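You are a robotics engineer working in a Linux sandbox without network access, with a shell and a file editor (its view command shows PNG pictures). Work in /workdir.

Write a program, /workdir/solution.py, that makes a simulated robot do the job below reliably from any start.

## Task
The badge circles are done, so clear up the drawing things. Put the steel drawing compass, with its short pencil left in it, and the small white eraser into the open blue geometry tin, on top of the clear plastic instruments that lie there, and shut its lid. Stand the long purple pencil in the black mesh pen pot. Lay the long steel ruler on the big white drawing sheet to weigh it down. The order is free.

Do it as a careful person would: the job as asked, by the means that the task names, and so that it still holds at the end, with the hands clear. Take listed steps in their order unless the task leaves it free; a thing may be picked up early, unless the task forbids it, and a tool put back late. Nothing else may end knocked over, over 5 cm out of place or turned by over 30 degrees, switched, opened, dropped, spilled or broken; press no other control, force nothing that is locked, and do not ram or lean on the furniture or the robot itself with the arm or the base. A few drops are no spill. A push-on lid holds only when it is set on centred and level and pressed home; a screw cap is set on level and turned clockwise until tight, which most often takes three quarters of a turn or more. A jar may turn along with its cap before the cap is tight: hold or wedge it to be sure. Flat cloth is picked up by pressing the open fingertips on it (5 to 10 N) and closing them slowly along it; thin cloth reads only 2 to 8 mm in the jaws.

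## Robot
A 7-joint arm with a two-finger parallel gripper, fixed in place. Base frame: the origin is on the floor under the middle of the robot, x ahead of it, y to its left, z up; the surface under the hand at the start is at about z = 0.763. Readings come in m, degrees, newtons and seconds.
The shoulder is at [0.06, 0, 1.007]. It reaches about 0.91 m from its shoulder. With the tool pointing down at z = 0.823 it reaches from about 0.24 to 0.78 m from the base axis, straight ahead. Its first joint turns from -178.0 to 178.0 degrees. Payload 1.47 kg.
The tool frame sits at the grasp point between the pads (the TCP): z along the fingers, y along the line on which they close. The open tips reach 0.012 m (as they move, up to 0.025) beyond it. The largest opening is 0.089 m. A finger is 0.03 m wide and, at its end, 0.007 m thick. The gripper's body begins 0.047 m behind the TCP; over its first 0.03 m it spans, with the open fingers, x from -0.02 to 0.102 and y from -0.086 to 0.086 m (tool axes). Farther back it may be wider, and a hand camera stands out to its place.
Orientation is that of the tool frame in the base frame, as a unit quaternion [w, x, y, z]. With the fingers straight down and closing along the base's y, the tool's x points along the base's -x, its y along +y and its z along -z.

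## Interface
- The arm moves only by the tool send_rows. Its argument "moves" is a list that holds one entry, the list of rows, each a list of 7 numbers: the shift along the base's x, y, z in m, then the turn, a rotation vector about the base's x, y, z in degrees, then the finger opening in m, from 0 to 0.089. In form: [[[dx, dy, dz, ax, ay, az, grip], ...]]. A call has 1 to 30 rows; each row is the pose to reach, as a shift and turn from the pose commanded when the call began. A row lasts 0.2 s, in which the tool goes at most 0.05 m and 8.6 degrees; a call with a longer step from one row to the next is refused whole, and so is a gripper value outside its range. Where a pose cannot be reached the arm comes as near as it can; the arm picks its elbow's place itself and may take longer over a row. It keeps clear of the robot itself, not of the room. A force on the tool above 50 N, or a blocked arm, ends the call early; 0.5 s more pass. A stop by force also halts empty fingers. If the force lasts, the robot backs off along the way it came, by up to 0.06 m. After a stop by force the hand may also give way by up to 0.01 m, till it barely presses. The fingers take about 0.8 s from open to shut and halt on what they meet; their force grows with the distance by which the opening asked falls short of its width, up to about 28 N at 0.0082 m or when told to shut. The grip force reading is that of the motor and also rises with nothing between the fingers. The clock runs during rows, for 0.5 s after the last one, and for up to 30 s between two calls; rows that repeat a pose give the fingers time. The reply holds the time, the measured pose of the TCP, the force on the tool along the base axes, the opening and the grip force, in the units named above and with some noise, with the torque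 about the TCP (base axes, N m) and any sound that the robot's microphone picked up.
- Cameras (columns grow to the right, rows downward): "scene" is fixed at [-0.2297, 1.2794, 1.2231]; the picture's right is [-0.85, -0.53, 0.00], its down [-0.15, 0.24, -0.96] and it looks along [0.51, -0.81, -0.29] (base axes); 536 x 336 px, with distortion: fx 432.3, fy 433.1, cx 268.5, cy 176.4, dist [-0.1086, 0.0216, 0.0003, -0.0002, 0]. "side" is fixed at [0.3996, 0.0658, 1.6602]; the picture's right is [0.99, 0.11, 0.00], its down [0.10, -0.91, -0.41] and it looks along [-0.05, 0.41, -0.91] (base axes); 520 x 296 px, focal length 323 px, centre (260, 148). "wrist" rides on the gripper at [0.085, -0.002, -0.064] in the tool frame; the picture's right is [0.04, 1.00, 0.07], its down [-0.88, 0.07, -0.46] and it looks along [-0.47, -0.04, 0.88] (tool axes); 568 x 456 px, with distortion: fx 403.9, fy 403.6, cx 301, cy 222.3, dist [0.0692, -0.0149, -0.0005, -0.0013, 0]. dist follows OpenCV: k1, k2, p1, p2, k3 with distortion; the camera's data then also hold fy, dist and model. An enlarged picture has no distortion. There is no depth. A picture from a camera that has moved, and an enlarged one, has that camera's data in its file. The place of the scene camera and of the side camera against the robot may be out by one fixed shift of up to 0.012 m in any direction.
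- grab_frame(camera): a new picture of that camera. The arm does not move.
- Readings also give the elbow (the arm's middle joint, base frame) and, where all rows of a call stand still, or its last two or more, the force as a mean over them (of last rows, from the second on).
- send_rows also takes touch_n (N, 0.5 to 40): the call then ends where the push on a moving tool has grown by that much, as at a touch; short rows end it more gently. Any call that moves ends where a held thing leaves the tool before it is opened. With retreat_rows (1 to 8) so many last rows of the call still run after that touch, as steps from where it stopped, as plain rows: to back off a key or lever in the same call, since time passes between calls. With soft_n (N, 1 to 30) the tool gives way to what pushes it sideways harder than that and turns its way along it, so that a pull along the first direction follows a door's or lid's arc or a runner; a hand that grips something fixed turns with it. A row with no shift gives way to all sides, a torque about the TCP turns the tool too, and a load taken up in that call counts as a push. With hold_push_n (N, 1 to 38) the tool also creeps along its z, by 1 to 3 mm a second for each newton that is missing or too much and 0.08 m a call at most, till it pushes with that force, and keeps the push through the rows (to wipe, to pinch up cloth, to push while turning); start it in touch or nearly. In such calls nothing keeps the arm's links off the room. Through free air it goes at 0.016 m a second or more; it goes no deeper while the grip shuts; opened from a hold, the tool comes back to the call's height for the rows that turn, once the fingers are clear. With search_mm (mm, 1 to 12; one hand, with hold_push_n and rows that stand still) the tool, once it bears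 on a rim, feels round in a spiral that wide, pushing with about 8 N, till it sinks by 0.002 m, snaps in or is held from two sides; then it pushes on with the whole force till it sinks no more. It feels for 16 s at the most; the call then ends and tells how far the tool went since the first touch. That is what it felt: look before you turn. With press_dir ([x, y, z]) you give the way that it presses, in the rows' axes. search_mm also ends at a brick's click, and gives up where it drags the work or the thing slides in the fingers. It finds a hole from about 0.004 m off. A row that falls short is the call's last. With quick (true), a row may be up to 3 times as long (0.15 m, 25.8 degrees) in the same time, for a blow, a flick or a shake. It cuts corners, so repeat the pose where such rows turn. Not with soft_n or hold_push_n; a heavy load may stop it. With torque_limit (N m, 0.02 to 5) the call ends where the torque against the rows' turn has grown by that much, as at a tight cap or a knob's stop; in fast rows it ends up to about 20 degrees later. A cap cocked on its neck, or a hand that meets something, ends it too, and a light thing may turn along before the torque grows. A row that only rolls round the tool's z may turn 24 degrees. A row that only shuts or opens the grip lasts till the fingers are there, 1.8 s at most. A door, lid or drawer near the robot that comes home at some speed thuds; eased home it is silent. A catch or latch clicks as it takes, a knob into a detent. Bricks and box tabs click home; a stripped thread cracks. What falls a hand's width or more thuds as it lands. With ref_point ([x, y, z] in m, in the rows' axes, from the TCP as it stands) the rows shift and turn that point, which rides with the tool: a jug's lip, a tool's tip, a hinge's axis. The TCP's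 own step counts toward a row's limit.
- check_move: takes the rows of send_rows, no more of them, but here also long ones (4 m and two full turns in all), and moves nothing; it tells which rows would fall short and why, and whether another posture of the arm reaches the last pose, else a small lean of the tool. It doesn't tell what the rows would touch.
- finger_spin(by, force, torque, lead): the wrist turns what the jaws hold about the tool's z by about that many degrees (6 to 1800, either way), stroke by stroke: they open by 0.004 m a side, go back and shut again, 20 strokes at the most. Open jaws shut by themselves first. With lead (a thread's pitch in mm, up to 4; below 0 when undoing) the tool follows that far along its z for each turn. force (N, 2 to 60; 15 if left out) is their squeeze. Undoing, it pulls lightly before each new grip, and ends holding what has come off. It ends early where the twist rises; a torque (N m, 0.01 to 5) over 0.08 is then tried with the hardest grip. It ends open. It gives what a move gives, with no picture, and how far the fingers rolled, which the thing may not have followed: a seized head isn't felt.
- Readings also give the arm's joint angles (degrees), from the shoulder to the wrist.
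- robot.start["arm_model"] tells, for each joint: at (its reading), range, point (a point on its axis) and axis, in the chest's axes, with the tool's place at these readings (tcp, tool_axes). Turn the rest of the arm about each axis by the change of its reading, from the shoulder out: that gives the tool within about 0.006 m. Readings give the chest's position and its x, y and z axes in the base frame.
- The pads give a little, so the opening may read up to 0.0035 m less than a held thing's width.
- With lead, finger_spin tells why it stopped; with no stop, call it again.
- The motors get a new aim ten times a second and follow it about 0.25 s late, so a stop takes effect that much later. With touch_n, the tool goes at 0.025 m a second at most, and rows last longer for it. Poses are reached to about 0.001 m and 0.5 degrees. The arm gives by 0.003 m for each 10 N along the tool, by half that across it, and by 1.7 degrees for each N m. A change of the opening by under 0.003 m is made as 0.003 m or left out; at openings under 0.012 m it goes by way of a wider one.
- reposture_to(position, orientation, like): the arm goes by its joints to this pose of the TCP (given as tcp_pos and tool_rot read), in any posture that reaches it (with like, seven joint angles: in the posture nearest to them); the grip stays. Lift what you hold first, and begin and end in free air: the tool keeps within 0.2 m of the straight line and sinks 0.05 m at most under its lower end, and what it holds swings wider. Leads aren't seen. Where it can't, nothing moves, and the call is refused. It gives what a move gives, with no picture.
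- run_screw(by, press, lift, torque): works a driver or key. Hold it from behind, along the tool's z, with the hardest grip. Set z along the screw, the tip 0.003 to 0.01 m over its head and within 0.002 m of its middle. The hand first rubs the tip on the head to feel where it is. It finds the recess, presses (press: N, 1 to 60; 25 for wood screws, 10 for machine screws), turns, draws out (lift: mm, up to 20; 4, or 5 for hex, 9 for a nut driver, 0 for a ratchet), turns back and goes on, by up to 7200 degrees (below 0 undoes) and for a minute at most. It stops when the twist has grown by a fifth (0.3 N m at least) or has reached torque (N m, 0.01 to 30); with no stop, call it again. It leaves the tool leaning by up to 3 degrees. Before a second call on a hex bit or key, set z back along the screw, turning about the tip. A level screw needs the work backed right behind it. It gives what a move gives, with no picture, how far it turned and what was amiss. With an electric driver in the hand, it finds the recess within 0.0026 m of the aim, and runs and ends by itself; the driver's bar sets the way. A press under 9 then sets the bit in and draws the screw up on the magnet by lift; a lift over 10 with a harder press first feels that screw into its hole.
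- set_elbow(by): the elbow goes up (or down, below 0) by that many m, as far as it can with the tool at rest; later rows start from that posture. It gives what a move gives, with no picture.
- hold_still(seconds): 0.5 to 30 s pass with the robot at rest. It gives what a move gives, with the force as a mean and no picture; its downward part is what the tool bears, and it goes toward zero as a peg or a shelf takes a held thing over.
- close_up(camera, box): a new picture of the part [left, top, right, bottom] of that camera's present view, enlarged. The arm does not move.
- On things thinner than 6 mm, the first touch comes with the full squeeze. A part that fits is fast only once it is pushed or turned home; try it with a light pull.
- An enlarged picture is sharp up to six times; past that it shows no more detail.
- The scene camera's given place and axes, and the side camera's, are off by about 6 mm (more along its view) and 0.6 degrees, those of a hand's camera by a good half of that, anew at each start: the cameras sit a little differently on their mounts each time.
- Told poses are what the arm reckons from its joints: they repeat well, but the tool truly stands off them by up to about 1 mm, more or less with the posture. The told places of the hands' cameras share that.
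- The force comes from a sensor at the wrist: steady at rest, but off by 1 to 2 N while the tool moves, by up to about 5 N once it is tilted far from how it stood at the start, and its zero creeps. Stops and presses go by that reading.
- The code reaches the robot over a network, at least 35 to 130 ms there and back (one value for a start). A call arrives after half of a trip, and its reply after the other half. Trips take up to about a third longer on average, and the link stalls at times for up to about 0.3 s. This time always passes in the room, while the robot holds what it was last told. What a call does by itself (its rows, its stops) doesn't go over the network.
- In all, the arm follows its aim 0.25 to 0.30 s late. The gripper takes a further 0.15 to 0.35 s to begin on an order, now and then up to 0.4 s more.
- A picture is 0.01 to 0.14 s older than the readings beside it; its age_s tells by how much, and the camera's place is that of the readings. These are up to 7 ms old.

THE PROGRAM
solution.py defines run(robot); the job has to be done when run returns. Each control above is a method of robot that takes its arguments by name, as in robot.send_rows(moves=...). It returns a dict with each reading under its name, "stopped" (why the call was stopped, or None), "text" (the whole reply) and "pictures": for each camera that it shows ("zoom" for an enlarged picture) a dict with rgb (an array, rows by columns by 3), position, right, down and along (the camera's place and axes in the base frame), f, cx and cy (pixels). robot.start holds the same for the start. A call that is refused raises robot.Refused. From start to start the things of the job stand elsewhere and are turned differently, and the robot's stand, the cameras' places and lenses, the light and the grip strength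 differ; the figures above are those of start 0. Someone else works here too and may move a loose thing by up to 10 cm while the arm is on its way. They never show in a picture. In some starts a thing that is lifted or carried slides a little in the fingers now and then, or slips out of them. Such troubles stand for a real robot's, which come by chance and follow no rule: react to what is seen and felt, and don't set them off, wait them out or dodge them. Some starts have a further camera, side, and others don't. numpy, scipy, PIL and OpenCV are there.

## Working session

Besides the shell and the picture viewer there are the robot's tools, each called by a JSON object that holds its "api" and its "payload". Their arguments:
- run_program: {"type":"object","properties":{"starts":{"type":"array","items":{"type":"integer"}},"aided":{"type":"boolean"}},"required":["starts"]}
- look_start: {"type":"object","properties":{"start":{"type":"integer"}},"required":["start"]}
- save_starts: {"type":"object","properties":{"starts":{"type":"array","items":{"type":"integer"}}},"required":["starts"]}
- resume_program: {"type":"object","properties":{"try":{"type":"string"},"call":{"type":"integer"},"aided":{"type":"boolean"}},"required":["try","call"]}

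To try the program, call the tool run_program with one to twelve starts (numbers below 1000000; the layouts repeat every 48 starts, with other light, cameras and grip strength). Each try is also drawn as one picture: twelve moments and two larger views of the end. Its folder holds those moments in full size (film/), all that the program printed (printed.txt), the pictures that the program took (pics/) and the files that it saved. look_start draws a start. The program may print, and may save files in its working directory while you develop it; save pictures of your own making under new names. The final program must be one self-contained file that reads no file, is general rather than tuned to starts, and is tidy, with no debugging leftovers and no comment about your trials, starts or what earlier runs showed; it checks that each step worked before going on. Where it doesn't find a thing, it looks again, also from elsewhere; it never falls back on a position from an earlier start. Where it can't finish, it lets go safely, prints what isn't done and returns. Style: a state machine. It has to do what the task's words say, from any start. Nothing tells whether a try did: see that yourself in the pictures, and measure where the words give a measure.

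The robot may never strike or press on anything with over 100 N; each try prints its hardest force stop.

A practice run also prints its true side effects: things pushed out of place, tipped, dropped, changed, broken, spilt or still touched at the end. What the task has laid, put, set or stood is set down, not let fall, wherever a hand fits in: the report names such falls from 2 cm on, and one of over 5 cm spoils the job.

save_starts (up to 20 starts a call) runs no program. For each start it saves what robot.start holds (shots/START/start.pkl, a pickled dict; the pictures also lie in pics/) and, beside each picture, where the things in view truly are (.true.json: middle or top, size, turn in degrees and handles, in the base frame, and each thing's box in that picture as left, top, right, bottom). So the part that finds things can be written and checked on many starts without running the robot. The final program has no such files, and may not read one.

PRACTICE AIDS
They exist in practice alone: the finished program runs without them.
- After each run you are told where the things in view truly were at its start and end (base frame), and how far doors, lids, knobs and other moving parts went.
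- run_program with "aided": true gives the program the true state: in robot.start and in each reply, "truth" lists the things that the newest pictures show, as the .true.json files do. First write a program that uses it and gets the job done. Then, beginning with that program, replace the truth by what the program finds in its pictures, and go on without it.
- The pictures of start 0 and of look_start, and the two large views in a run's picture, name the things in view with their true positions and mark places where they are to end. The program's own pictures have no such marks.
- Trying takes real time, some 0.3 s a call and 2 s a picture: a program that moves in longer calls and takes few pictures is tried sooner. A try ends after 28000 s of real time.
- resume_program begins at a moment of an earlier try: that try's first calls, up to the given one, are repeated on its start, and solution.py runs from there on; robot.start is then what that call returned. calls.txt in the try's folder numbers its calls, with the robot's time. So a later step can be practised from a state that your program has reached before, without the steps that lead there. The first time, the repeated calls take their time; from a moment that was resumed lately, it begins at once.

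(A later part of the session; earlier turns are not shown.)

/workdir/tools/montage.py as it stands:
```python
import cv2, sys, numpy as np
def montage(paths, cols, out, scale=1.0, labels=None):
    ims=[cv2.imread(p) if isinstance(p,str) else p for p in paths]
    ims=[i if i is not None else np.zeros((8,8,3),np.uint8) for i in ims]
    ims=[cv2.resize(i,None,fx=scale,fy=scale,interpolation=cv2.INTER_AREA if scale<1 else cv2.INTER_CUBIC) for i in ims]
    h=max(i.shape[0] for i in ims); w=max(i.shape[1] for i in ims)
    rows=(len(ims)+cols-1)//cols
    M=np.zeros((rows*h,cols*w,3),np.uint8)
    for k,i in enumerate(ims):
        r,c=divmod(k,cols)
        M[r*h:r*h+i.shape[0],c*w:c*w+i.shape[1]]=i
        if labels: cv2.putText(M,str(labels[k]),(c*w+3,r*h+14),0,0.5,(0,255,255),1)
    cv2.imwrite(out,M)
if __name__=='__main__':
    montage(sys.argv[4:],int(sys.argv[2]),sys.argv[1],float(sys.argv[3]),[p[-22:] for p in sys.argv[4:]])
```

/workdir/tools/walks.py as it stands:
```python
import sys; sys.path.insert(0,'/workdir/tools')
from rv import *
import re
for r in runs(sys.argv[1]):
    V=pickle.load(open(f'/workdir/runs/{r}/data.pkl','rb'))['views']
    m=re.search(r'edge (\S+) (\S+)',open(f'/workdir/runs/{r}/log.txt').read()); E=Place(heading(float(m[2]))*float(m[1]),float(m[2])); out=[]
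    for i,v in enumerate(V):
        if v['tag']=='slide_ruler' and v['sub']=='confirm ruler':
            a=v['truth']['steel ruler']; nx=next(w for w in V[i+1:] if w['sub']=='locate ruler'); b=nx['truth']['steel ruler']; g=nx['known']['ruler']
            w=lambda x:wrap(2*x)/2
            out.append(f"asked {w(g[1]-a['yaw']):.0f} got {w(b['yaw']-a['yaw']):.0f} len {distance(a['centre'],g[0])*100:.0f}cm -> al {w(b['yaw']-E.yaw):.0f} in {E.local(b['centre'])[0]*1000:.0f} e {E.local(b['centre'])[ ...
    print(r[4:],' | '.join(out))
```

{"api": "run_program", "payload": {"starts": [120,121,122,123,124,125,126,127,128,129,130,131], "aided": true}}

```text
start 120: the program ran to its end; ended at 348 s after 183 calls; force stops 0; side effects: none; picture: runs/030_start120/film.png
truly, at the start (base frame, m): drawing compass middle [0.51, 0.492, 0.765], turned -28.0 degrees; geometry tin inside top [0.468, 0.174, 0.762], turned 81.0 degrees; eraser middle [0.603, 0.293, 0.766], turned 0.0 degrees; geometry tin lid middle [0.423, 0.181, 0.83], turned to 88.7 degrees (shut 0.0, open 115.0); long pencil middle [0.343, 0.341, 0.763], turned -28.0 degrees; pen pot top [-0.014, 0.648, 0.764], turned 50.0 degrees; steel ruler middle [0.078, 0.485, 0.76], turned -35.0 degrees; drawing sheet middle [0.342, 0.687, 0.76], its own corners [[0.162, 0.714, 0.76], [0.377, 0.509, 0.76], [0.522, 0.66, 0.76], [0.307, 0.865, 0.76]], 100% lying open; pen pot middle [-0.014, 0.648, 0.809], turned 50.0 degrees
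truly, at the end (base frame, m): drawing compass middle [0.51, 0.492, 0.765], turned -28.0 degrees; geometry tin inside top [0.468, 0.172, 0.762], turned 81.0 degrees; eraser middle [0.603, 0.293, 0.766], turned 0.0 degrees; geometry tin lid middle [0.471, 0.171, 0.783], turned to -0.0 degrees (shut 0.0, open 115.0); long pencil middle [-0.025, 0.651, 0.831], turned -10.0 degrees; pen pot top [-0.014, 0.648, 0.764], turned 50.0 degrees; steel ruler middle [0.348, 0.697, 0.761], turned -17.0 degrees; drawing sheet middle [0.344, 0.697, 0.76], its own corners [[0.167, 0.741, 0.76], [0.362, 0.516, 0.76], [0.52, 0.654, 0.76], [0.326, 0.878, 0.76]], 100% lying open; pen pot middle [-0.014, 0.648, 0.809], turned 50.0 degrees; paper offcut middle [0.101, 0.841, 0.76], its own corners [[0.061, 0.84, 0.76], [0.133, 0.818, 0.76], [0.14, 0.841, 0.76], [0.068, 0.863, 0.76]], 100% lying open
truly, parts that move: geometry tin lid turns from 0 (shut) to 115 (open) degrees: 88.7 at the start, -0 to 88.7 on the way, -0 at the end; compass head turns from 0 (shut) to 48 (open) degrees: 11.8 at the start, 11.8 to 11.8 on the way, 11.8 at the end; compass needle leg turns from 6 (shut) to 90 (open) degrees: 23.6 at the start, 23.6 to 23.6 on the way, 23.6 at the end; compass clamp nut turns from 0 (shut) to 180 (open) degrees: 0 at the start, 0 to 0 on the way, 0 at the end

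start 121: the program ran to its end; ended at 339 s after 184 calls; force stops 0; side effects: none; picture: runs/030_start121/film.png
truly, at the start (base frame, m): drawing compass middle [0.591, 0.425, 0.77], turned -30.0 degrees; geometry tin inside top [0.519, 0.257, 0.766], turned 119.0 degrees; eraser middle [0.771, 0.265, 0.77], turned 97.0 degrees; geometry tin lid middle [0.475, 0.232, 0.834], turned to 95.1 degrees (shut 0.0, open 115.0); long pencil middle [0.381, 0.342, 0.768], turned 58.0 degrees; pen pot top [0.19, 0.526, 0.768], turned 91.0 degrees; steel ruler middle [0.232, 0.362, 0.765], turned 129.0 degrees; drawing sheet middle [0.445, 0.632, 0.765], its own corners [[0.268, 0.675, 0.765], [0.464, 0.451, 0.765], [0.622, 0.59, 0.765], [0.426, 0.813, 0.765]], 100% lying open; pen pot middle [0.19, 0.526, 0.813], turned 91.0 degrees; left table drawer middle [0.317, 0.503, 0.67], slid to 0.0 (shut 0.0, open 0.3)
truly, at the end (base frame, m): drawing compass middle [0.591, 0.425, 0.77], turned -30.0 degrees; geometry tin inside top [0.52, 0.257, 0.766], turned 119.0 degrees; eraser middle [0.771, 0.265, 0.77], turned 97.0 degrees; geometry tin lid middle [0.523, 0.259, 0.787], turned to -0.0 degrees (shut 0.0, open 115.0); long pencil middle [0.178, 0.531, 0.835], turned -31.0 degrees; pen pot top [0.19, 0.526, 0.768], turned 91.0 degrees; steel ruler middle [0.457, 0.634, 0.765], turned 103.0 degrees; drawing sheet middle [0.446, 0.632, 0.765], its own corners [[0.269, 0.675, 0.765], [0.465, 0.451, 0.765], [0.623, 0.589, 0.765], [0.428, 0.813, 0.765]], 100% lying open; pen pot middle [0.19, 0.526, 0.813], turned 91.0 degrees; left table drawer middle [0.317, 0.503, 0.67], slid to 0.0 (shut 0.0, open 0.3)
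truly, parts that move: geometry tin lid turns from 0 (shut) to 115 (open) degrees: 95.1 at the start, -0 to 95.1 on the way, -0 at the end; left table drawer slides from 0 (shut) to 300 (open) mm: 0 at the start, 0 to 0 on the way, 0 at the end; right table drawer slides from 0 (shut) to 300 (open) mm: 0 at the start, 0 to 0 on the way, 0 at the end; compass head turns from 0 (shut) to 48 (open) degrees: 11.8 at the start, 11.8 to 11.8 on the way, 11.8 at the end; compass needle leg turns from 6 (shut) to 90 (open) degrees: 23.6 at the start, 23.6 to 23.6 on the way, 23.6 at the end; compass clamp nut turns from 0 (shut) to 180 (open) degrees: 0 at the start, 0 to 0 on the way, 0 at the end

start 122: the program ran to its end; ended at 375 s after 222 calls; force stops 0; side effects: none; picture: runs/030_start122/film.png
truly, at the start (base frame, m): drawing compass middle [0.597, 0.419, 0.764], turned -27.0 degrees; geometry tin inside top [0.479, 0.159, 0.761], turned 143.0 degrees; eraser middle [0.745, 0.262, 0.765], turned 95.0 degrees; geometry tin lid middle [0.448, 0.117, 0.829], turned to 96.2 degrees (shut 0.0, open 115.0); long pencil middle [0.365, 0.339, 0.762], turned 11.0 degrees; pen pot top [0.128, 0.577, 0.763], turned -49.0 degrees; steel ruler middle [0.158, 0.373, 0.759], turned 139.0 degrees; drawing sheet middle [0.438, 0.617, 0.759], its own corners [[0.261, 0.656, 0.759], [0.461, 0.436, 0.759], [0.616, 0.578, 0.759], [0.416, 0.797, 0.759]], 100% lying open; set square middle [0.437, 0.191, 0.762], turned 143.0 degrees; geometry tin middle [0.479, 0.159, 0.77], turned 143.0 degrees; protractor middle [0.51, 0.135, 0.762], turned 145.0 degrees; compass head middle [0.561, 0.401, 0.764], turned to 11.8 degrees (shut 0.0, open 48.0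); compass needle leg middle [0.582, 0.434, 0.762], turned to 23.6 degrees (shut 6.0, open 90.0); short pencil middle [0.614, 0.424, 0.764], turned 49.0 degrees; compass clamp nut middle [0.631, 0.431, 0.765], turned to 0.0 degrees (shut 0.0, open 180.0)
truly, at the end (base frame, m): drawing compass middle [0.597, 0.419, 0.764], turned -27.0 degrees; geometry tin inside top [0.48, 0.159, 0.761], turned 143.0 degrees; eraser middle [0.745, 0.262, 0.765], turned 95.0 degrees; geometry tin lid middle [0.482, 0.161, 0.782], turned to -0.0 degrees (shut 0.0, open 115.0); long pencil middle [0.117, 0.582, 0.83], turned -23.0 degrees; pen pot top [0.129, 0.577, 0.763], turned -49.0 degrees; steel ruler middle [0.451, 0.62, 0.76], turned 106.0 degrees; drawing sheet middle [0.438, 0.617, 0.759], its own corners [[0.261, 0.656, 0.759], [0.461, 0.437, 0.759], [0.616, 0.578, 0.759], [0.416, 0.798, 0.759]], 100% lying open; pen pot middle [0.129, 0.577, 0.808], turned -49.0 degrees; paper offcut middle [0.208, 0.787, 0.759], its own corners [[0.169, 0.789, 0.759], [0.239, 0.762, 0.759], [0.248, 0.785, 0.759], [0.178, 0.812, 0.759]], 100% lying open; left table drawer middle [0.313, 0.485, 0.664], slid to 0.0 (shut 0.0, open 0.3)
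truly, parts that move: geometry tin lid turns from 0 (shut) to 115 (open) degrees: 96.2 at the start, -0 to 96.2 on the way, -0 at the end; compass head turns from 0 (shut) to 48 (open) degrees: 11.8 at the start, 11.8 to 11.8 on the way, 11.8 at the end; compass needle leg turns from 6 (shut) to 90 (open) degrees: 23.6 at the start, 23.6 to 23.6 on the way, 23.6 at the end; compass clamp nut turns from 0 (shut) to 180 (open) degrees: 0 at the start, 0 to 0 on the way, 0 at the end; right table drawer slides from 0 (shut) to 300 (open) mm: 0 at the start, 0 to 0 on the way, 0 at the end; left table drawer slides from 0 (shut) to 300 (open) mm: 0 at the start, 0 to 0 on the way, 0 at the end

start 123: the program ran to its end; ended at 458 s after 276 calls; force stops 0; side effects: none; picture: runs/030_start123/film.png
truly, at the start (base frame, m): drawing compass middle [0.456, 0.475, 0.761], turned -45.0 degrees; geometry tin inside top [0.465, 0.194, 0.758], turned 104.0 degrees; eraser middle [0.608, 0.264, 0.762], turned -172.0 degrees; geometry tin lid middle [0.415, 0.181, 0.826], turned to 95.4 degrees (shut 0.0, open 115.0); long pencil middle [0.313, 0.366, 0.76], turned -178.0 degrees; pen pot top [0.166, 0.477, 0.76], turned -87.0 degrees; steel ruler middle [0.217, 0.28, 0.756], turned -37.0 degrees; drawing sheet middle [0.281, 0.658, 0.756], its own corners [[0.1, 0.675, 0.756], [0.326, 0.482, 0.756], [0.462, 0.642, 0.756], [0.236, 0.835, 0.756]], 100% lying open; pen pot middle [0.166, 0.477, 0.805], turned -87.0 degrees; compass head middle [0.417, 0.469, 0.762], turned to 11.8 degrees (shut 0.0, open 48.0); compass needle leg middle [0.447, 0.494, 0.76], turned to 23.6 degrees (shut 6.0, open 90.0); short pencil middle [0.474, 0.474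, 0.762], turned 31.0 degrees; compass clamp nut middle [0.493, 0.475, 0.762], turned to 0.0 degrees (shut 0.0, open 180.0); set square middle [0.452, 0.245, 0.759], turned 104.0 degrees
truly, at the end (base frame, m): drawing compass middle [0.456, 0.475, 0.761], turned -45.0 degrees; geometry tin inside top [0.465, 0.194, 0.758], turned 104.0 degrees; eraser middle [0.608, 0.264, 0.762], turned -172.0 degrees; geometry tin lid middle [0.468, 0.195, 0.779], turned to -0.0 degrees (shut 0.0, open 115.0); long pencil middle [0.152, 0.483, 0.83], turned 148.0 degrees; pen pot top [0.166, 0.477, 0.76], turned -87.0 degrees; steel ruler middle [0.297, 0.665, 0.757], turned -68.0 degrees; drawing sheet middle [0.275, 0.656, 0.756], its own corners [[0.094, 0.672, 0.756], [0.32, 0.479, 0.756], [0.456, 0.639, 0.756], [0.23, 0.832, 0.756]], 100% lying open; pen pot middle [0.166, 0.477, 0.805], turned -87.0 degrees; compass head middle [0.417, 0.469, 0.762], turned to 11.8 degrees (shut 0.0, open 48.0); compass needle leg middle [0.447, 0.494, 0.76], turned to 23.6 degrees (shut 6.0, open 90.0); short pencil middle [0.474, 0.474, 0.762], turned 31.0 degrees
truly, parts that move: geometry tin lid turns from 0 (shut) to 115 (open) degrees: 95.4 at the start, -0 to 95.4 on the way, -0 at the end; compass head turns from 0 (shut) to 48 (open) degrees: 11.8 at the start, 11.8 to 11.8 on the way, 11.8 at the end; compass needle leg turns from 6 (shut) to 90 (open) degrees: 23.6 at the start, 23.6 to 23.6 on the way, 23.6 at the end; compass clamp nut turns from 0 (shut) to 180 (open) degrees: 0 at the start, 0 to 0 on the way, 0 at the end

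start 124: the program ran to its end; ended at 320 s after 187 calls; force stops 0; side effects: none; picture: runs/030_start124/film.png
truly, at the start (base frame, m): drawing compass middle [0.449, 0.536, 0.757], turned -42.0 degrees; geometry tin inside top [0.391, 0.318, 0.754], turned 128.0 degrees; eraser middle [0.496, 0.377, 0.758], turned 165.0 degrees; geometry tin lid middle [0.341, 0.28, 0.819], turned to 110.2 degrees (shut 0.0, open 115.0); long pencil middle [0.275, 0.437, 0.755], turned 43.0 degrees; pen pot top [0.089, 0.61, 0.756], turned 61.0 degrees; steel ruler middle [0.128, 0.373, 0.752], turned -37.0 degrees; drawing sheet middle [0.267, 0.694, 0.752], its own corners [[0.086, 0.707, 0.752], [0.315, 0.519, 0.752], [0.448, 0.681, 0.752], [0.219, 0.869, 0.752]], 100% lying open; pen pot middle [0.089, 0.61, 0.801], turned 61.0 degrees; set square middle [0.358, 0.36, 0.754], turned 128.0 degrees; left table drawer middle [0.161, 0.546, 0.657], slid to 0.0 (shut 0.0, open 0.3)
truly, at the end (base frame, m): drawing compass middle [0.449, 0.536, 0.757], turned -42.0 degrees; geometry tin inside top [0.391, 0.318, 0.754], turned 128.0 degrees; eraser middle [0.496, 0.377, 0.758], turned 165.0 degrees; geometry tin lid middle [0.393, 0.32, 0.774], turned to -0.0 degrees (shut 0.0, open 115.0); long pencil middle [0.079, 0.617, 0.823], turned -26.0 degrees; pen pot top [0.089, 0.61, 0.756], turned 61.0 degrees; steel ruler middle [0.276, 0.697, 0.753], turned -67.0 degrees; drawing sheet middle [0.267, 0.694, 0.752], its own corners [[0.085, 0.708, 0.752], [0.315, 0.519, 0.752], [0.448, 0.681, 0.752], [0.219, 0.87, 0.752]], 100% lying open; pen pot middle [0.089, 0.61, 0.801], turned 61.0 degrees; left table drawer middle [0.161, 0.546, 0.657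], slid to 0.0 (shut 0.0, open 0.3); compass head middle [0.41, 0.528, 0.757], turned to 11.8 degrees (shut 0.0, open 48.0); set square middle [0.359, 0.361, 0.754], turned 128.0 degrees; compass needle leg middle [0.438, 0.555, 0.755], turned to 23.6 degrees (shut 6.0, open 90.0)
truly, parts that move: geometry tin lid turns from 0 (shut) to 115 (open) degrees: 110.2 at the start, -0 to 110.2 on the way, -0 at the end; left table drawer slides from 0 (shut) to 300 (open) mm: 0 at the start, 0 to 0 on the way, 0 at the end; right table drawer slides from 0 (shut) to 300 (open) mm: 0 at the start, 0 to 0 on the way, 0 at the end; compass head turns from 0 (shut) to 48 (open) degrees: 11.8 at the start, 11.8 to 11.8 on the way, 11.8 at the end; compass needle leg turns from 6 (shut) to 90 (open) degrees: 23.6 at the start, 23.6 to 23.6 on the way, 23.6 at the end; compass clamp nut turns from 0 (shut) to 180 (open) degrees: 0 at the start, 0 to 0 on the way, 0 at the end

start 125: the program ran to its end; ended at 609 s after 345 calls; force stops 0; side effects: none; picture: runs/030_start125/film.png
truly, at the start (base frame, m): drawing compass middle [0.528, 0.419, 0.768], turned -54.0 degrees; geometry tin inside top [0.537, 0.142, 0.764], turned 121.0 degrees; eraser middle [0.641, 0.176, 0.768], turned -103.0 degrees; geometry tin lid middle [0.494, 0.116, 0.832], turned to 94.0 degrees (shut 0.0, open 115.0); long pencil middle [0.355, 0.36, 0.766], turned 78.0 degrees; pen pot top [0.113, 0.642, 0.766], turned 56.0 degrees; steel ruler middle [0.151, 0.348, 0.763], turned 134.0 degrees; drawing sheet middle [0.391, 0.611, 0.763], its own corners [[0.215, 0.659, 0.763], [0.404, 0.43, 0.763], [0.566, 0.564, 0.763], [0.377, 0.793, 0.763]], 100% lying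 open; geometry tin middle [0.537, 0.142, 0.773], turned 121.0 degrees; protractor middle [0.557, 0.108, 0.765], turned 123.0 degrees; set square middle [0.509, 0.187, 0.765], turned 121.0 degrees
truly, at the end (base frame, m): drawing compass middle [0.528, 0.419, 0.768], turned -54.0 degrees; geometry tin inside top [0.537, 0.142, 0.764], turned 121.0 degrees; eraser middle [0.641, 0.176, 0.768], turned -103.0 degrees; geometry tin lid middle [0.54, 0.143, 0.785], turned to -0.0 degrees (shut 0.0, open 115.0); long pencil middle [0.103, 0.649, 0.833], turned -28.0 degrees; pen pot top [0.113, 0.642, 0.766], turned 56.0 degrees; steel ruler middle [0.404, 0.614, 0.763], turned 103.0 degrees; drawing sheet middle [0.39, 0.611, 0.763], its own corners [[0.215, 0.659, 0.763], [0.403, 0.43, 0.763], [0.565, 0.563, 0.763], [0.377, 0.792, 0.763]], 100% lying open; pen pot middle [0.113, 0.642, 0.811], turned 56.0 degrees; paper offcut middle [0.169, 0.792, 0.763], its own corners [[0.13, 0.796, 0.763], [0.198, 0.766, 0.763], [0.208, 0.788, 0.763], [0.14, 0.818, 0.763]], 100% lying open; left table drawer middle [0.259, 0.486, 0.668], slid to 0.0 (shut 0.0, open 0.3); paper offcut middle [0.25, 0.843, 0.763], its own corners [[0.24, 0.874, 0.763], [0.231, 0.817, 0.763], [0.261, 0.812, 0.763], [0.27, 0.87, 0.763]], 100% lying open
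truly, parts that move: geometry tin lid turns from 0 (shut) to 115 (open) degrees: 94 at the start, -0 to 94 on the way, -0 at the end; compass head turns from 0 (shut) to 48 (open) degrees: 11.8 at the start, 11.8 to 11.8 on the way, 11.8 at the end; compass needle leg turns from 6 (shut) to 90 (open) degrees: 23.6 at the start, 23.6 to 23.6 on the way, 23.6 at the end; compass clamp nut turns from 0 (shut) to 180 (open) degrees: 0 at the start, 0 to 0 on the way, 0 at the end; left table drawer slides from 0 (shut) to 300 (open) mm: 0 at the start, 0 to 0 on the way, 0 at the end
[40 shut_lid] lid: the catch did not take
[49 shut_lid] lid: the tin is no longer where it was
[57 shut_lid] lid: the tin is no longer where it was
[65 shut_lid] lid: the tin is no longer where it was
[73 shut_lid] lid: the tin is no longer where it was
[81 shut_lid] lid: the tin is no longer where it was
[89 shut_lid] lid: the tin is no longer where it was
[97 shut_lid] lid: the tin is no longer where it was
[105 shut_lid] lid: the tin is no longer where it was
[113 shut_lid] lid: the tin is no longer where it was
[121 shut_lid] lid: the tin is no longer where it was
[129 shut_lid] lid: the tin is no longer where it was
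[137 shut_lid] lid: the tin is no longer where it was
[145 shut_lid] lid: the tin is no longer where it was
[153 shut_lid] lid: the tin is no longer where it was
[161 shut_lid] lid: the tin is no longer where it was
[345 withdraw] Not done: the tin's lid is not shut.

start 126: the program ran to its end; ended at 402 s after 223 calls; force stops 0; side effects: none; picture: runs/030_start126/film.png
truly, at the start (base frame, m): drawing compass middle [0.515, 0.512, 0.762], turned -38.0 degrees; geometry tin inside top [0.466, 0.281, 0.758], turned 147.0 degrees; eraser middle [0.608, 0.39, 0.762], turned -176.0 degrees; geometry tin lid middle [0.431, 0.226, 0.822], turned to 112.7 degrees (shut 0.0, open 115.0); long pencil middle [0.314, 0.458, 0.76], turned 177.0 degrees; pen pot top [0.025, 0.541, 0.76], turned -41.0 degrees; steel ruler middle [0.366, 0.241, 0.757], turned -29.0 degrees; drawing sheet middle [0.338, 0.693, 0.757], its own corners [[0.158, 0.719, 0.757], [0.373, 0.514, 0.757], [0.518, 0.667, 0.757], [0.302, 0.871, 0.757]], 100% lying open; set square middle [0.422, 0.31, 0.759], turned 147.0 degrees; pen pot middle [0.025, 0.541, 0.805], turned -41.0 degrees; geometry tin middle [0.466, 0.281, 0.767], turned 147.0 degrees; compass head middle [0.477, 0.502, 0.762], turned to 11.8 degrees (shut 0.0, open 48.0); protractor middle [0.499, 0.26, 0.759], turned 149.0 degrees; compass needle leg middle [0.504, 0.531, 0.76], turned to 23.6 degrees (shut 6.0, open 90.0); short pencil middle [0.533, 0.514, 0.762], turned 37.0 degrees
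truly, at the end (base frame, m): drawing compass middle [0.515, 0.512, 0.762], turned -38.0 degrees; geometry tin inside top [0.467, 0.281, 0.758], turned 147.0 degrees; eraser middle [0.608, 0.39, 0.762], turned -176.0 degrees; geometry tin lid middle [0.468, 0.284, 0.779], turned to -0.0 degrees (shut 0.0, open 115.0); long pencil middle [0.003, 0.549, 0.837], turned 165.0 degrees; pen pot top [0.025, 0.541, 0.76], turned -41.0 degrees; steel ruler middle [0.341, 0.704, 0.757], turned -17.0 degrees; drawing sheet middle [0.338, 0.693, 0.757], its own corners [[0.158, 0.718, 0.757], [0.374, 0.514, 0.757], [0.518, 0.667, 0.757], [0.302, 0.871, 0.757]], 100% lying open; pen pot middle [0.025, 0.541, 0.805], turned -41.0 degrees
truly, parts that move: geometry tin lid turns from 0 (shut) to 115 (open) degrees: 112.7 at the start, -0 to 112.7 on the way, -0 at the end; compass head turns from 0 (shut) to 48 (open) degrees: 11.8 at the start, 11.8 to 11.8 on the way, 11.8 at the end; compass needle leg turns from 6 (shut) to 90 (open) degrees: 23.6 at the start, 23.6 to 23.6 on the way, 23.6 at the end; compass clamp nut turns from 0 (shut) to 180 (open) degrees: 0 at the start, 0 to 0 on the way, 0 at the end

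start 127: the program ran to its end; ended at 389 s after 223 calls; force stops 0; side effects: none; picture: runs/030_start127/film.png
truly, at the start (base frame, m): drawing compass middle [0.524, 0.53, 0.757], turned -37.0 degrees; geometry tin inside top [0.483, 0.206, 0.753], turned 107.0 degrees; eraser middle [0.693, 0.386, 0.757], turned -94.0 degrees; geometry tin lid middle [0.434, 0.191, 0.821], turned to 96.0 degrees (shut 0.0, open 115.0); long pencil middle [0.385, 0.459, 0.755], turned 105.0 degrees; pen pot top [0.082, 0.52, 0.755], turned 127.0 degrees; steel ruler middle [0.259, 0.343, 0.752], turned -45.0 degrees; drawing sheet middle [0.353, 0.716, 0.751], its own corners [[0.173, 0.74, 0.751], [0.39, 0.538, 0.751], [0.533, 0.691, 0.751], [0.315, 0.893, 0.751]], 100% lying open; geometry tin middle [0.483, 0.206, 0.762], turned 107.0 degrees; protractor middle [0.495, 0.169, 0.754], turned 109.0 degrees; set square middle [0.468, 0.257, 0.754], turned 107.0 degrees
truly, at the end (base frame, m): drawing compass middle [0.524, 0.53, 0.757], turned -37.0 degrees; geometry tin inside top [0.484, 0.206, 0.753], turned 107.0 degrees; eraser middle [0.693, 0.386, 0.757], turned -94.0 degrees; geometry tin lid middle [0.487, 0.207, 0.774], turned to -0.0 degrees (shut 0.0, open 115.0); long pencil middle [0.07, 0.523, 0.822], turned -20.0 degrees; pen pot top [0.082, 0.52, 0.755], turned 127.0 degrees; steel ruler middle [0.365, 0.723, 0.752], turned -71.0 degrees; drawing sheet middle [0.355, 0.718, 0.751], its own corners [[0.175, 0.741, 0.751], [0.393, 0.54, 0.751], [0.535, 0.694, 0.751], [0.317, 0.895, 0.751]], 100% lying open; pen pot middle [0.082, 0.52, 0.8], turned 127.0 degrees; left table drawer middle [0.239, 0.574, 0.656], slid to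 0.0 (shut 0.0, open 0.3)
truly, parts that move: geometry tin lid turns from 0 (shut) to 115 (open) degrees: 96 at the start, -0 to 96 on the way, -0 at the end; right table drawer slides from 0 (shut) to 300 (open) mm: 0 at the start, 0 to 0 on the way, 0 at the end; compass head turns from 0 (shut) to 48 (open) degrees: 11.8 at the start, 11.8 to 11.8 on the way, 11.8 at the end; compass needle leg turns from 6 (shut) to 90 (open) degrees: 23.6 at the start, 23.6 to 23.6 on the way, 23.6 at the end; compass clamp nut turns from 0 (shut) to 180 (open) degrees: 0 at the start, 0 to 0 on the way, 0 at the end; left table drawer slides from 0 (shut) to 300 (open) mm: 0 at the start, 0 to 0 on the way, 0 at the end

start 128: the program ran to its end; ended at 329 s after 182 calls; force stops 0; side effects: none; picture: runs/030_start128/film.png
truly, at the start (base frame, m): drawing compass middle [0.579, 0.464, 0.771], turned -55.0 degrees; geometry tin inside top [0.544, 0.26, 0.767], turned 127.0 degrees; eraser middle [0.727, 0.248, 0.772], turned -81.0 degrees; geometry tin lid middle [0.495, 0.223, 0.833], turned to 108.7 degrees (shut 0.0, open 115.0); long pencil middle [0.303, 0.444, 0.769], turned 63.0 degrees; pen pot top [0.208, 0.571, 0.77], turned 56.0 degrees; steel ruler middle [0.414, 0.324, 0.766], turned 63.0 degrees; drawing sheet middle [0.419, 0.658, 0.766], its own corners [[0.24, 0.685, 0.766], [0.454, 0.479, 0.766], [0.599, 0.631, 0.766], [0.385, 0.836, 0.766]], 100% lying open; protractor middle [0.568, 0.229, 0.768], turned 129.0 degrees; geometry tin middle [0.544, 0.26, 0.777], turned 127.0 degrees; set square middle [0.512, 0.303, 0.768], turned 127.0 degrees; compass head middle [0.539, 0.465, 0.771], turned to 11.8 degrees (shut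 0.0, open 48.0)
truly, at the end (base frame, m): drawing compass middle [0.579, 0.464, 0.771], turned -55.0 degrees; geometry tin inside top [0.546, 0.261, 0.767], turned 127.0 degrees; eraser middle [0.727, 0.248, 0.772], turned -81.0 degrees; geometry tin lid middle [0.548, 0.263, 0.788], turned to -0.0 degrees (shut 0.0, open 115.0); long pencil middle [0.198, 0.577, 0.836], turned -32.0 degrees; pen pot top [0.208, 0.571, 0.77], turned 56.0 degrees; steel ruler middle [0.429, 0.661, 0.766], turned 109.0 degrees; drawing sheet middle [0.42, 0.658, 0.766], its own corners [[0.24, 0.685, 0.766], [0.454, 0.479, 0.766], [0.6, 0.631, 0.766], [0.385, 0.837, 0.766]], 100% lying open; pen pot middle [0.208, 0.571, 0.815], turned 56.0 degrees; left table drawer middle [0.303, 0.518, 0.671], slid to 0.0 (shut 0.0, open 0.3); paper offcut middle [0.179, 0.812, 0.766], its own corners [[0.139, 0.812, 0.766], [0.211, 0.789, 0.766], [0.218, 0.812, 0.766], [0.146, 0.835, 0.766]], 100% lying open; compass head middle [0.539, 0.465, 0.771], turned to 11.8 degrees (shut 0.0, open 48.0)
truly, parts that move: geometry tin lid turns from 0 (shut) to 115 (open) degrees: 108.7 at the start, -0 to 108.7 on the way, -0 at the end; compass head turns from 0 (shut) to 48 (open) degrees: 11.8 at the start, 11.8 to 11.8 on the way, 11.8 at the end; right table drawer slides from 0 (shut) to 300 (open) mm: 0 at the start, 0 to 0 on the way, 0 at the end; compass needle leg turns from 6 (shut) to 90 (open) degrees: 23.6 at the start, 23.6 to 23.6 on the way, 23.6 at the end; compass clamp nut turns from 0 (shut) to 180 (open) degrees: 0 at the start, 0 to 0 on the way, 0 at the end; left table drawer slides from 0 (shut) to 300 (open) mm: 0 at the start, 0 to 0 on the way, 0 at the end

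start 129: the program ran to its end; ended at 338 s after 198 calls; force stops 0; side effects: none; picture: runs/030_start129/film.png
truly, at the start (base frame, m): drawing compass middle [0.495, 0.477, 0.757], turned -47.0 degrees; geometry tin inside top [0.479, 0.155, 0.754], turned 170.0 degrees; eraser middle [0.7, 0.332, 0.758], turned 11.0 degrees; geometry tin lid middle [0.468, 0.095, 0.82], turned to 107.3 degrees (shut 0.0, open 115.0); long pencil middle [0.331, 0.369, 0.756], turned -73.0 degrees; pen pot top [0.146, 0.579, 0.756], turned 52.0 degrees; steel ruler middle [0.198, 0.303, 0.752], turned -45.0 degrees; drawing sheet middle [0.315, 0.655, 0.752], its own corners [[0.135, 0.677, 0.752], [0.354, 0.477, 0.752], [0.496, 0.633, 0.752], [0.276, 0.832, 0.752]], 100% lying open; pen pot middle [0.146, 0.579, 0.801], turned 52.0 degrees; left table drawer middle [0.202, 0.512, 0.657], slid to 0.0 (shut 0.0, open 0.3); paper offcut middle [0.07, 0.803, 0.752], its own corners [[0.031, 0.801, 0.752], [0.103, 0.781, 0.752], [0.11, 0.804, 0.752], [0.037, 0.824, 0.752]], 100% lying open; paper offcut middle [0.144, 0.865, 0.752], its own corners [[0.129, 0.894, 0.752], [0.128, 0.836, 0.752], [0.159, 0.836, 0.752], [0.16, 0.894, 0.752]], 100% lying open
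truly, at the end (base frame, m): drawing compass middle [0.495, 0.477, 0.757], turned -47.0 degrees; geometry tin inside top [0.48, 0.155, 0.754], turned 170.0 degrees; eraser middle [0.7, 0.332, 0.758], turned 11.0 degrees; geometry tin lid middle [0.481, 0.158, 0.775], turned to -0.0 degrees (shut 0.0, open 115.0); long pencil middle [0.124, 0.59, 0.833], turned 152.0 degrees; pen pot top [0.146, 0.579, 0.756], turned 52.0 degrees; steel ruler middle [0.328, 0.658, 0.753], turned -69.0 degrees; drawing sheet middle [0.315, 0.655, 0.752], its own corners [[0.135, 0.678, 0.752], [0.353, 0.477, 0.752], [0.496, 0.631, 0.752], [0.278, 0.833, 0.752]], 100% lying open; pen pot middle [0.146, 0.579, 0.801], turned 52.0 degrees; left table drawer middle [0.202, 0.512, 0.657], slid to 0.0 (shut 0.0, open 0.3); paper offcut middle [0.07, 0.803, 0.752], its own corners [[0.031, 0.801, 0.752], [0.103, 0.781, 0.752], [0.11, 0.804, 0.752], [0.037, 0.824, 0.752]], 100% lying open; compass head middle [0.455, 0.473, 0.757], turned to 11.8 degrees (shut 0.0, open 48.0); compass needle leg middle [0.486, 0.497, 0.756], turned to 23.6 degrees (shut 6.0, open 90.0)
truly, parts that move: geometry tin lid turns from 0 (shut) to 115 (open) degrees: 107.3 at the start, -0 to 107.3 on the way, -0 at the end; left table drawer slides from 0 (shut) to 300 (open) mm: 0 at the start, 0 to 0 on the way, 0 at the end; compass clamp nut turns from 0 (shut) to 180 (open) degrees: 0 at the start, 0 to 0 on the way, 0 at the end; compass head turns from 0 (shut) to 48 (open) degrees: 11.8 at the start, 11.8 to 11.8 on the way, 11.8 at the end; compass needle leg turns from 6 (shut) to 90 (open) degrees: 23.6 at the start, 23.6 to 23.6 on the way, 23.6 at the end

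start 130: the program ran to its end; ended at 401 s after 230 calls; force stops 0; side effects: none; picture: runs/030_start130/film.png
truly, at the start (base frame, m): drawing compass middle [0.611, 0.429, 0.768], turned -52.0 degrees; geometry tin inside top [0.507, 0.151, 0.765], turned 131.0 degrees; eraser middle [0.778, 0.255, 0.769], turned 144.0 degrees; geometry tin lid middle [0.46, 0.111, 0.83], turned to 108.1 degrees (shut 0.0, open 115.0); long pencil middle [0.448, 0.326, 0.767], turned -165.0 degrees; pen pot top [0.19, 0.459, 0.767], turned 92.0 degrees; steel ruler middle [0.314, 0.274, 0.763], turned -48.0 degrees; drawing sheet middle [0.482, 0.618, 0.763], its own corners [[0.308, 0.67, 0.763], [0.491, 0.436, 0.763], [0.656, 0.566, 0.763], [0.473, 0.799, 0.763]], 100% lying open; compass head middle [0.572, 0.428, 0.768], turned to 11.8 degrees (shut 0.0, open 48.0); set square middle [0.472, 0.191, 0.766], turned 131.0 degrees; pen pot middle [0.19, 0.459, 0.812], turned 92.0 degrees; geometry tin middle [0.507, 0.151, 0.774], turned 131.0 degrees; compass needle leg middle [0.605, 0.449, 0.767], turned to 23.6 degrees (shut 6.0, open 90.0); short pencil middle [0.629, 0.426, 0.769], turned 23.0 degrees; compass clamp nut middle [0.648, 0.424, 0.769], turned to 0.0 degrees (shut 0.0, open 180.0); protractor middle [0.532, 0.121, 0.766], turned 133.0 degrees
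truly, at the end (base frame, m): drawing compass middle [0.611, 0.429, 0.768], turned -52.0 degrees; geometry tin inside top [0.511, 0.153, 0.765], turned 128.0 degrees; eraser middle [0.778, 0.255, 0.769], turned 144.0 degrees; geometry tin lid middle [0.513, 0.155, 0.786], turned to -0.0 degrees (shut 0.0, open 115.0); long pencil middle [0.176, 0.466, 0.837], turned 144.0 degrees; pen pot top [0.189, 0.459, 0.767], turned 92.0 degrees; steel ruler middle [0.496, 0.618, 0.764], turned -78.0 degrees; drawing sheet middle [0.481, 0.618, 0.763], its own corners [[0.307, 0.67, 0.763], [0.49, 0.436, 0.763], [0.655, 0.566, 0.763], [0.472, 0.8, 0.763]], 100% lying open; pen pot middle [0.189, 0.459, 0.812], turned 92.0 degrees; left table drawer middle [0.347, 0.496, 0.668], slid to 0.0 (shut 0.0, open 0.3)
truly, parts that move: geometry tin lid turns from 0 (shut) to 115 (open) degrees: 108.1 at the start, -0 to 108.1 on the way, -0 at the end; compass head turns from 0 (shut) to 48 (open) degrees: 11.8 at the start, 11.8 to 11.8 on the way, 11.8 at the end; compass needle leg turns from 6 (shut) to 90 (open) degrees: 23.6 at the start, 23.6 to 23.6 on the way, 23.6 at the end; compass clamp nut turns from 0 (shut) to 180 (open) degrees: 0 at the start, 0 to 0 on the way, 0 at the end; left table drawer slides from 0 (shut) to 300 (open) mm: 0 at the start, 0 to 0 on the way, 0 at the end

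start 131: the program ran to its end; ended at 330 s after 191 calls; force stops 0; side effects: none; picture: runs/030_start131/film.png
truly, at the start (base frame, m): drawing compass middle [0.524, 0.461, 0.774], turned -48.0 degrees; geometry tin inside top [0.518, 0.247, 0.77], turned 158.0 degrees; eraser middle [0.623, 0.366, 0.774], turned 37.0 degrees; geometry tin lid middle [0.495, 0.19, 0.836], turned to 108.2 degrees (shut 0.0, open 115.0); long pencil middle [0.336, 0.36, 0.772], turned 59.0 degrees; pen pot top [0.272, 0.497, 0.772], turned -85.0 degrees; steel ruler middle [0.266, 0.268, 0.769], turned -39.0 degrees; drawing sheet middle [0.352, 0.645, 0.769], its own corners [[0.17, 0.66, 0.769], [0.398, 0.469, 0.769], [0.533, 0.63, 0.769], [0.306, 0.821, 0.769]], 100% lying open; pen pot middle [0.272, 0.497, 0.817], turned -85.0 degrees; left table drawer middle [0.244, 0.498, 0.674], slid to 0.0 (shut 0.0, open 0.3)
truly, at the end (base frame, m): drawing compass middle [0.524, 0.461, 0.774], turned -48.0 degrees; geometry tin inside top [0.519, 0.248, 0.77], turned 158.0 degrees; eraser middle [0.623, 0.366, 0.774], turned 37.0 degrees; geometry tin lid middle [0.52, 0.251, 0.791], turned to -0.0 degrees (shut 0.0, open 115.0); long pencil middle [0.264, 0.506, 0.84], turned -45.0 degrees; pen pot top [0.272, 0.497, 0.772], turned -85.0 degrees; steel ruler middle [0.351, 0.658, 0.769], turned -1.0 degrees; drawing sheet middle [0.35, 0.647, 0.769], its own corners [[0.169, 0.66, 0.769], [0.398, 0.471, 0.769], [0.531, 0.634, 0.769], [0.302, 0.822, 0.769]], 100% lying open; pen pot middle [0.272, 0.497, 0.817], turned -85.0 degrees; compass head middle [0.484, 0.457, 0.774], turned to 11.8 degrees (shut 0.0, open 48.0); compass needle leg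 middle [0.516, 0.481, 0.772], turned to 23.6 degrees (shut 6.0, open 90.0); set square middle [0.469, 0.267, 0.771], turned 158.0 degrees; short pencil middle [0.542, 0.459, 0.774], turned 27.0 degrees; compass clamp nut middle [0.561, 0.459, 0.774], turned to 0.0 degrees (shut 0.0, open 180.0); geometry tin middle [0.519, 0.248, 0.779], turned 158.0 degrees
truly, parts that move: geometry tin lid turns from 0 (shut) to 115 (open) degrees: 108.2 at the start, -0 to 108.2 on the way, -0 at the end; left table drawer slides from 0 (shut) to 300 (open) mm: 0 at the start, 0 to 0 on the way, 0 at the end; compass head turns from 0 (shut) to 48 (open) degrees: 11.8 at the start, 11.8 to 11.8 on the way, 11.8 at the end; compass needle leg turns from 6 (shut) to 90 (open) degrees: 23.6 at the start, 23.6 to 23.6 on the way, 23.6 at the end; compass clamp nut turns from 0 (shut) to 180 (open) degrees: 0 at the start, 0 to 0 on the way, 0 at the end
```

```bash
cd /workdir; grep '^\[[234][0-9] ' runs/030_start125/log.txt | cut -c1-230 | sed -n 6,50p; python3 tools/walks.py '030*'; grep -H 'MOVED' runs/030*/log.txt | grep -v 'steel ruler' | cut -c1-170; python3 tools/rv.py 030_start125 40 40:blue
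```

```text
[23 52s] STATE choose survey
[23 52s] STATE shut_lid lid
[24 60s]    . send_rows 16  [0.4995, 0.1398, 1.0253] w 0.0888 f [0.5, 0.1, 0.1]   q [43, -24, -24, 139, -17, 36, 13]  
[25 62s]    . reposture_to 0  [0.5, 0.1396, 1.0254] w 0.0888 f [0.3, -0.8, 0.0]   q [-15, -25, 30, 139, 23, 37, -17]  
[26 62s]    . send_rows 2  [0.4999, 0.1395, 1.0257] w 0.0888 f [0.1, -0.6, 0.1]   q [-15, -25, 30, 139, 23, 37, -17]  
[27 62s]  seek shut_lid tin at [0.5363 0.142 ] yaw 121 err 0.7mm 0d score 0.78 seen 1.00
[27 62s]  lid 89 94.0
[28 66s]    . send_rows 7  [0.5343, 0.1414, 0.9383] w 0.0205 f [0.3, 0.0, 0.4]   q [-19, 8, 38, 114, -6, 60, -10]  
[29 67s]    . send_rows 2  [0.5341, 0.1413, 0.9384] w 0.0205 f [0.2, -0.1, 0.2]   q [-19, 8, 38, 114, -6, 60, -10]  
[30 67s]  confirm tin at [0.5363 0.1415] yaw 121 err 0.9mm -0d score 0.91 seen 1.00 known off 1
[31 68s]    . send_rows 2  [0.4665, 0.0988, 0.9379] w 0.0205 f [0.4, 0.1, 0.2]   q [-22, -10, 34, 131, 7, 57, -23]  
[32 71s]    . send_rows 10 5 [0.4661, 0.0998, 0.8881] w 0.0205 f [0.0, 0.2, 0.0]   q [-22, -4, 35, 135, 4, 49, -20]  
[33 77s]    . send_rows 27 10 [0.5498, 0.15, 0.8277] w 0.0205 f [0.4, -0.2, 0.0]   q [-15, 22, 34, 117, -18, 46, -2]  
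[34 80s]    . send_rows 30 3 [0.5503, 0.1504, 0.8151] w 0.0205 f [0.0, -0.4, 1.1]   q [-14, 24, 33, 117, -19, 44, -1] stopped in row 15: the force on the tool changed by as much as was ask 
[35 84s]    . send_rows 26 20 [0.5507, 0.1505, 0.8119] w 0.0205 f [0.1, -0.1, 2.0]   q [-14, 24, 33, 117, -19, 44, -1] stopped in row 16: the force on the tool changed by as much as was ask ['heard: click']
[36 86s]    . send_rows 5  [0.5496, 0.1505, 0.8508] w 0.0205 f [0.1, 0.4, -0.3]   q [-16, 20, 35, 116, -15, 49, -4]  
[37 89s]    . send_rows 11  [0.5032, 0.1422, 1.0259] w 0.0888 f [0.1, -0.1, 0.1]   q [-16, -25, 31, 138, 23, 37, -16]  
[38 90s]    . reposture_to 0  [0.5036, 0.143, 1.0256] w 0.0888 f [0.5, 0.0, 0.2]   q [-16, -25, 31, 138, 22, 37, -16]  
[39 90s]    . send_rows 2  [0.5036, 0.1428, 1.0256] w 0.0888 f [0.5, 0.2, 0.2]   q [-16, -25, 31, 138, 22, 37, -16]  
[40 90s]  seek shut_lid tin at [0.5354 0.1361] yaw 301 err 6.1mm -180d score 0.54 seen 1.00
[40 90s]  lid 72 -0.0
[40 90s] PRINT lid: the catch did not take
[40 90s] STATE recover lid
[41 92s]    . send_rows 1  [0.5036, 0.1429, 1.0256] w 0.0888 f [0.4, 0.1, 0.2]   q [-16, -25, 31, 138, 22, 37, -16]  
[41 92s] STATE choose lid
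[41 92s] STATE shut_lid lid
[43 94s]    . send_rows 6  [0.424, 0.094, 1.0261] w 0.0888 f [0.0, 0.1, 0.1]   q [-11, -44, 22, 152, 26, 44, -20]  
[45 95s]    . send_rows 2  [0.4242, 0.0941, 1.026] w 0.0888 f [0.1, 0.2, 0.1]   q [-11, -44, 22, 152, 26, 44, -20]  
[46 95s]  seek shut_lid tin at [0.5369 0.1418] yaw 121 err 0.3mm -0d score 0.71 seen 1.00
[46 95s]  lid 0 -0.0
[47 100s]    . send_rows 13  [0.6214, 0.1918, 0.8815] w 0.02 f [0.0, -0.2, -0.4]   q [-8, 32, 34, 92, -20, 61, 1]  
[48 101s]    . send_rows 2  [0.6211, 0.192, 0.8822] w 0.02 f [0.0, 0.0, -0.2]   q [-8, 32, 34, 92, -20, 61, 1]  
[49 101s]  confirm tin at [0.5389 0.1421] yaw 124 err 1.9mm 3d score 0.11 seen 0.39 known off 0
[49 101s] PRINT lid: the tin is no longer where it was
[49 101s] STATE recover lid
start120 asked 53 got 50 len 4cm -> al -33 in 38 e 33
start121 asked -56 got -52 len 5cm -> al 34 in 33 e 6
start122 asked -65 got -60 len 4cm -> al 35 in 31 e 12 | asked 0 got 0 len 7cm -> al 35 in 32 e 9
start123 asked -61 got -21 len 19cm -> al 70 in 34 e 24 | asked -40 got -32 len 0cm -> al 38 in 34 e 24 | asked -8 got -5 len 0cm -> al 33 in 34 e 24
start124 asked -61 got -59 len 3cm -> al 32 in 28 e 15
start125 asked -63 got -60 len 1cm -> al 33 in 33 e 15 | asked 0 got 0 len 7cm -> al 33 in 33 e 21
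start126 asked 32 got 31 len 10cm -> al -46 in 30 e -21 | asked -0 got 4 len 7cm -> al -42 in 32 e -27
start127 asked -56 got -55 len 1cm -> al 31 in 29 e 3 | asked -0 got -1 len 5cm -> al 30 in 31 e -0
start128 asked 15 got 14 len 10cm -> al 29 in 31 e -9
start129 asked -56 got -50 len 17cm -> al 36 in 30 e 15
start130 asked -62 got -29 len 2cm -> al 63 in 37 e 3 | asked -32 got -31 len 2cm -> al 31 in 30 e 9
start131 asked -61 got -58 len 11cm -> al 33 in 30 e 12
runs/030_start120/log.txt:[136 268s] MOVED drawing sheet [0.002 0.01  0.   ] now [0.344, 0.697, 0.76] tcp [0.2617, 0.711, 0.7903] last seen at call 135
runs/030_start122/log.txt:[82 146s] MOVED long pencil [0.005 0.004 0.   ] now [0.37, 0.343, 0.762] tcp [0.2102, 0.3749, 0.784] last seen at call 81
runs/030_start123/log.txt:[228 377s] MOVED drawing sheet [-0.006 -0.002  0.   ] now [0.275, 0.656, 0.756] tcp [0.3111, 0.5858, 0.7872] last seen at call 227
runs/030_start131/log.txt:[118 202s] MOVED long pencil [0.009 0.011 0.   ] now [0.346, 0.375, 0.772] tcp [0.2383, 0.3161, 0.7933] last seen at call 117
```

View /workdir/tmp/m.png

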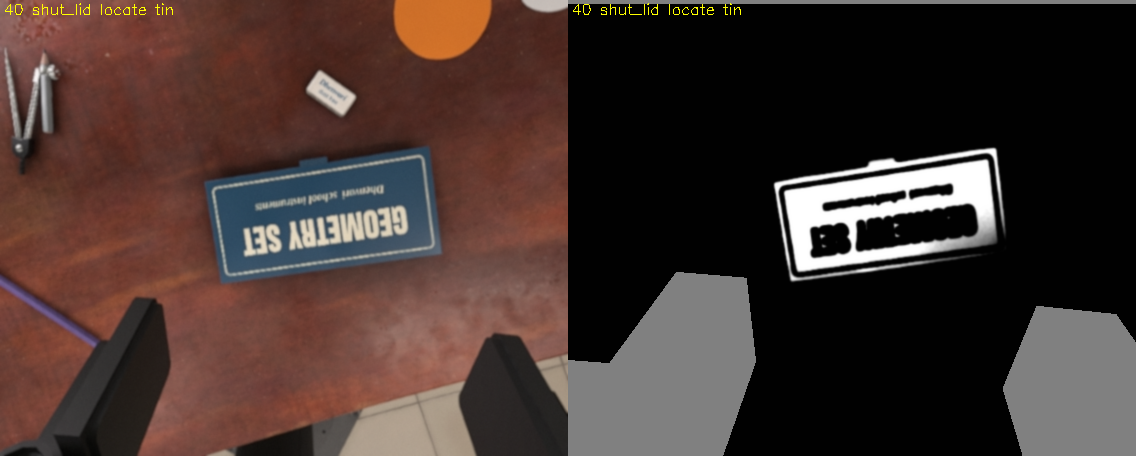

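```bash
cd /workdir && awk '/STATE/{s=$4} /heard/{match($0,/heard[^]]*/); print s, substr($0,RSTART,RLENGTH)}' runs/02[3-9]*/log.txt runs/030*/log.txt | sort | uniq -c; cat tools/rv.py; cat tools/ev.py
```

```text
     71 shut_lid heard: click'
"""views of a dev run"""
import pickle,glob,sys,os
sys.path.insert(0,'/workdir/tools')
from montage import montage
for f in sorted(glob.glob('/workdir/src/[a-e]_*.py')): exec(open(f).read())
np.set_printoptions(precision=3,suppress=True,linewidth=190)
def load_run(d):
    R=pickle.load(open(glob.glob(f'/workdir/runs/{d}')[0]+'/data.pkl','rb')); O=Optics(); vars(O).update(R['optics'])
    for v in R['views']:
        v['P']['rgb']=cv2.imdecode(v['P']['rgb'],1); v['O']=O; v['run']=d
    return R['views']
def mk(v): return View(v['P'],v['O'],Pose(v['p'],v['R']),v['w'])
def runs(pat): return [os.path.basename(os.path.dirname(f)) for f in sorted(glob.glob(f'/workdir/runs/{pat}/data.pkl'))]
def tr(v,k):
    T=v['truth']; z=v['O'].desk_z
    if k=='compass': c,y=T['compass head']['centre'],T['drawing compass']['yaw']+71.5
    elif k=='sheet': c=np.array(T['drawing sheet']['own_corners']); c,y=c.mean(0),bearing(c[1]-c[0])
    else:
        t=T[{'tin':'geometry tin inside_top','eraser':'eraser','pencil':'long pencil','ruler':'steel ruler','pot':'pen pot_top'}[k]]; c,y=t.get('centre',t.get('top')),t['yaw']
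    return Place(at_height(c,z),y,THINGS[k].shapes[0])
def bgr(v): return np.ascontiguousarray(v['P']['rgb'][...,::-1])
def cueim(V,c): return cv2.cvtColor((V.cue(c)[...,0]*127+128).astype(np.uint8),cv2.COLOR_GRAY2BGR)
if __name__=='__main__':
    V=load_run(sys.argv[1])
    if len(sys.argv)==2: print([(v['n'],v['tag'],v['sub']) for v in V])
    else:
        ims=[];lab=[]
        for a in sys.argv[2:]:
            n,*c=a.split(':'); v=min(V,key=lambda v:abs(v['n']-int(n))); ims.append(cueim(mk(v),c[0]) if c else bgr(v)); lab.append(f"{v['n']} {v['tag']} {v['sub']}")
        montage(ims,min(3,len(ims)),'/workdir/tmp/m.png',0.85 if len(ims)>2 else 1,lab)
"""true and false scores of every thing, in the overview and from close by: ev.py 'runs pattern' [variant.py]"""
import sys,os; os.environ['OMP_NUM_THREADS']='1'; os.environ['OPENBLAS_NUM_THREADS']='1'
sys.path.insert(0,'/workdir/tools')
import rv
from rv import *
cv2.setNumThreads(1)
from multiprocessing import Pool
NAMES=sys.argv[2].split(',') if len(sys.argv)>2 else list(THINGS)
far=lambda b,t:distance(b.at,t.at)>0.08 and not (b.shape in(RULER,PENCIL) and abs(t.local(b.at)[1])<0.01)
def one(r):
    V=load_run(r); out=[]; O=V[0]['O']
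    if V[0]['tag']!='survey': return out
    ov=[mk(v) for v in V[:4]]; O.white=np.ones(3,np.float32)
    D=Desk(None); D.optics=O; D.overview=ov; D.edge=desk_edge(ov,O.desk_z); sh=D.spot_in_overview('sheet'); O.white=paper_colour(ov,sh)
    if distance(sh.at,tr(V[3],'sheet').at)>0.02: print(r,'sheet off',distance(sh.at,tr(V[3],'sheet').at),O.white)
    for k in NAMES:
        try: t=tr(V[3],k)
        except KeyError: continue
        sh=THINGS[k].shapes
        a=best_of(search(ov,s,t.at,0.01,D.holds) for s in sh); b=D.spot_in_overview(k,avoid=t.at)
        out.append((k,'over',r,0,a.score,b.score*far(b,t),distance(a.at,t.at)))
        for v in V[:60]:
            if v['sub']=='locate '+k and v['p'][2]<O.desk_z+0.41:
                t=tr(v,k); W=mk(v); px=W.project(t.at)
                if abs(px[0]-290)>110 or abs(px[1]-200)>110: continue
                a=best_of(search([W],s,t.at,0.012,D.holds) for s in sh); b=best_of(search([W],s,t.at,0.2,lambda g:distance(g,t.at)>0.1) for s in sh)
                out.append((k,'near',r,v['n'],a.score,b.score*far(b,t),distance(a.at,t.at)))
    return out
if __name__=='__main__':
    rs={r.split('_')[1]:r for p in sys.argv[1].split() for r in runs(p)}
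    R=[x for o in Pool(int(os.environ.get('NP',4))).map(one,list(rs.values()),1) for x in o]
    nm=lambda x:x[2].split('start')[1]+(f':{x[3]}' if x[3] else '')
    for k in NAMES:
        for kind in ('over','near'):
            X=[x for x in R if x[0]==k and x[1]==kind]
            if not X: continue
            lo=sorted(X,key=lambda x:x[4])[:3]; hi=sorted(X,key=lambda x:-x[5])[:2]; m=min(X,key=lambda x:x[4]-x[5]); e=max(X,key=lambda x:x[6])
            print(f"{k:7} {kind} n{len(X)} med {np.median([x[4] for x in X]):.2f} low",*[f"{x[4]:.2f}({nm(x)})" for x in lo],'false',*[f"{x[5]:.2f}({nm(x)})" for x in hi],f"margin {m[4]-m[5]:.2f}({nm(m)}) err {e[6]*1000:.1f}({nm(e)})")
```

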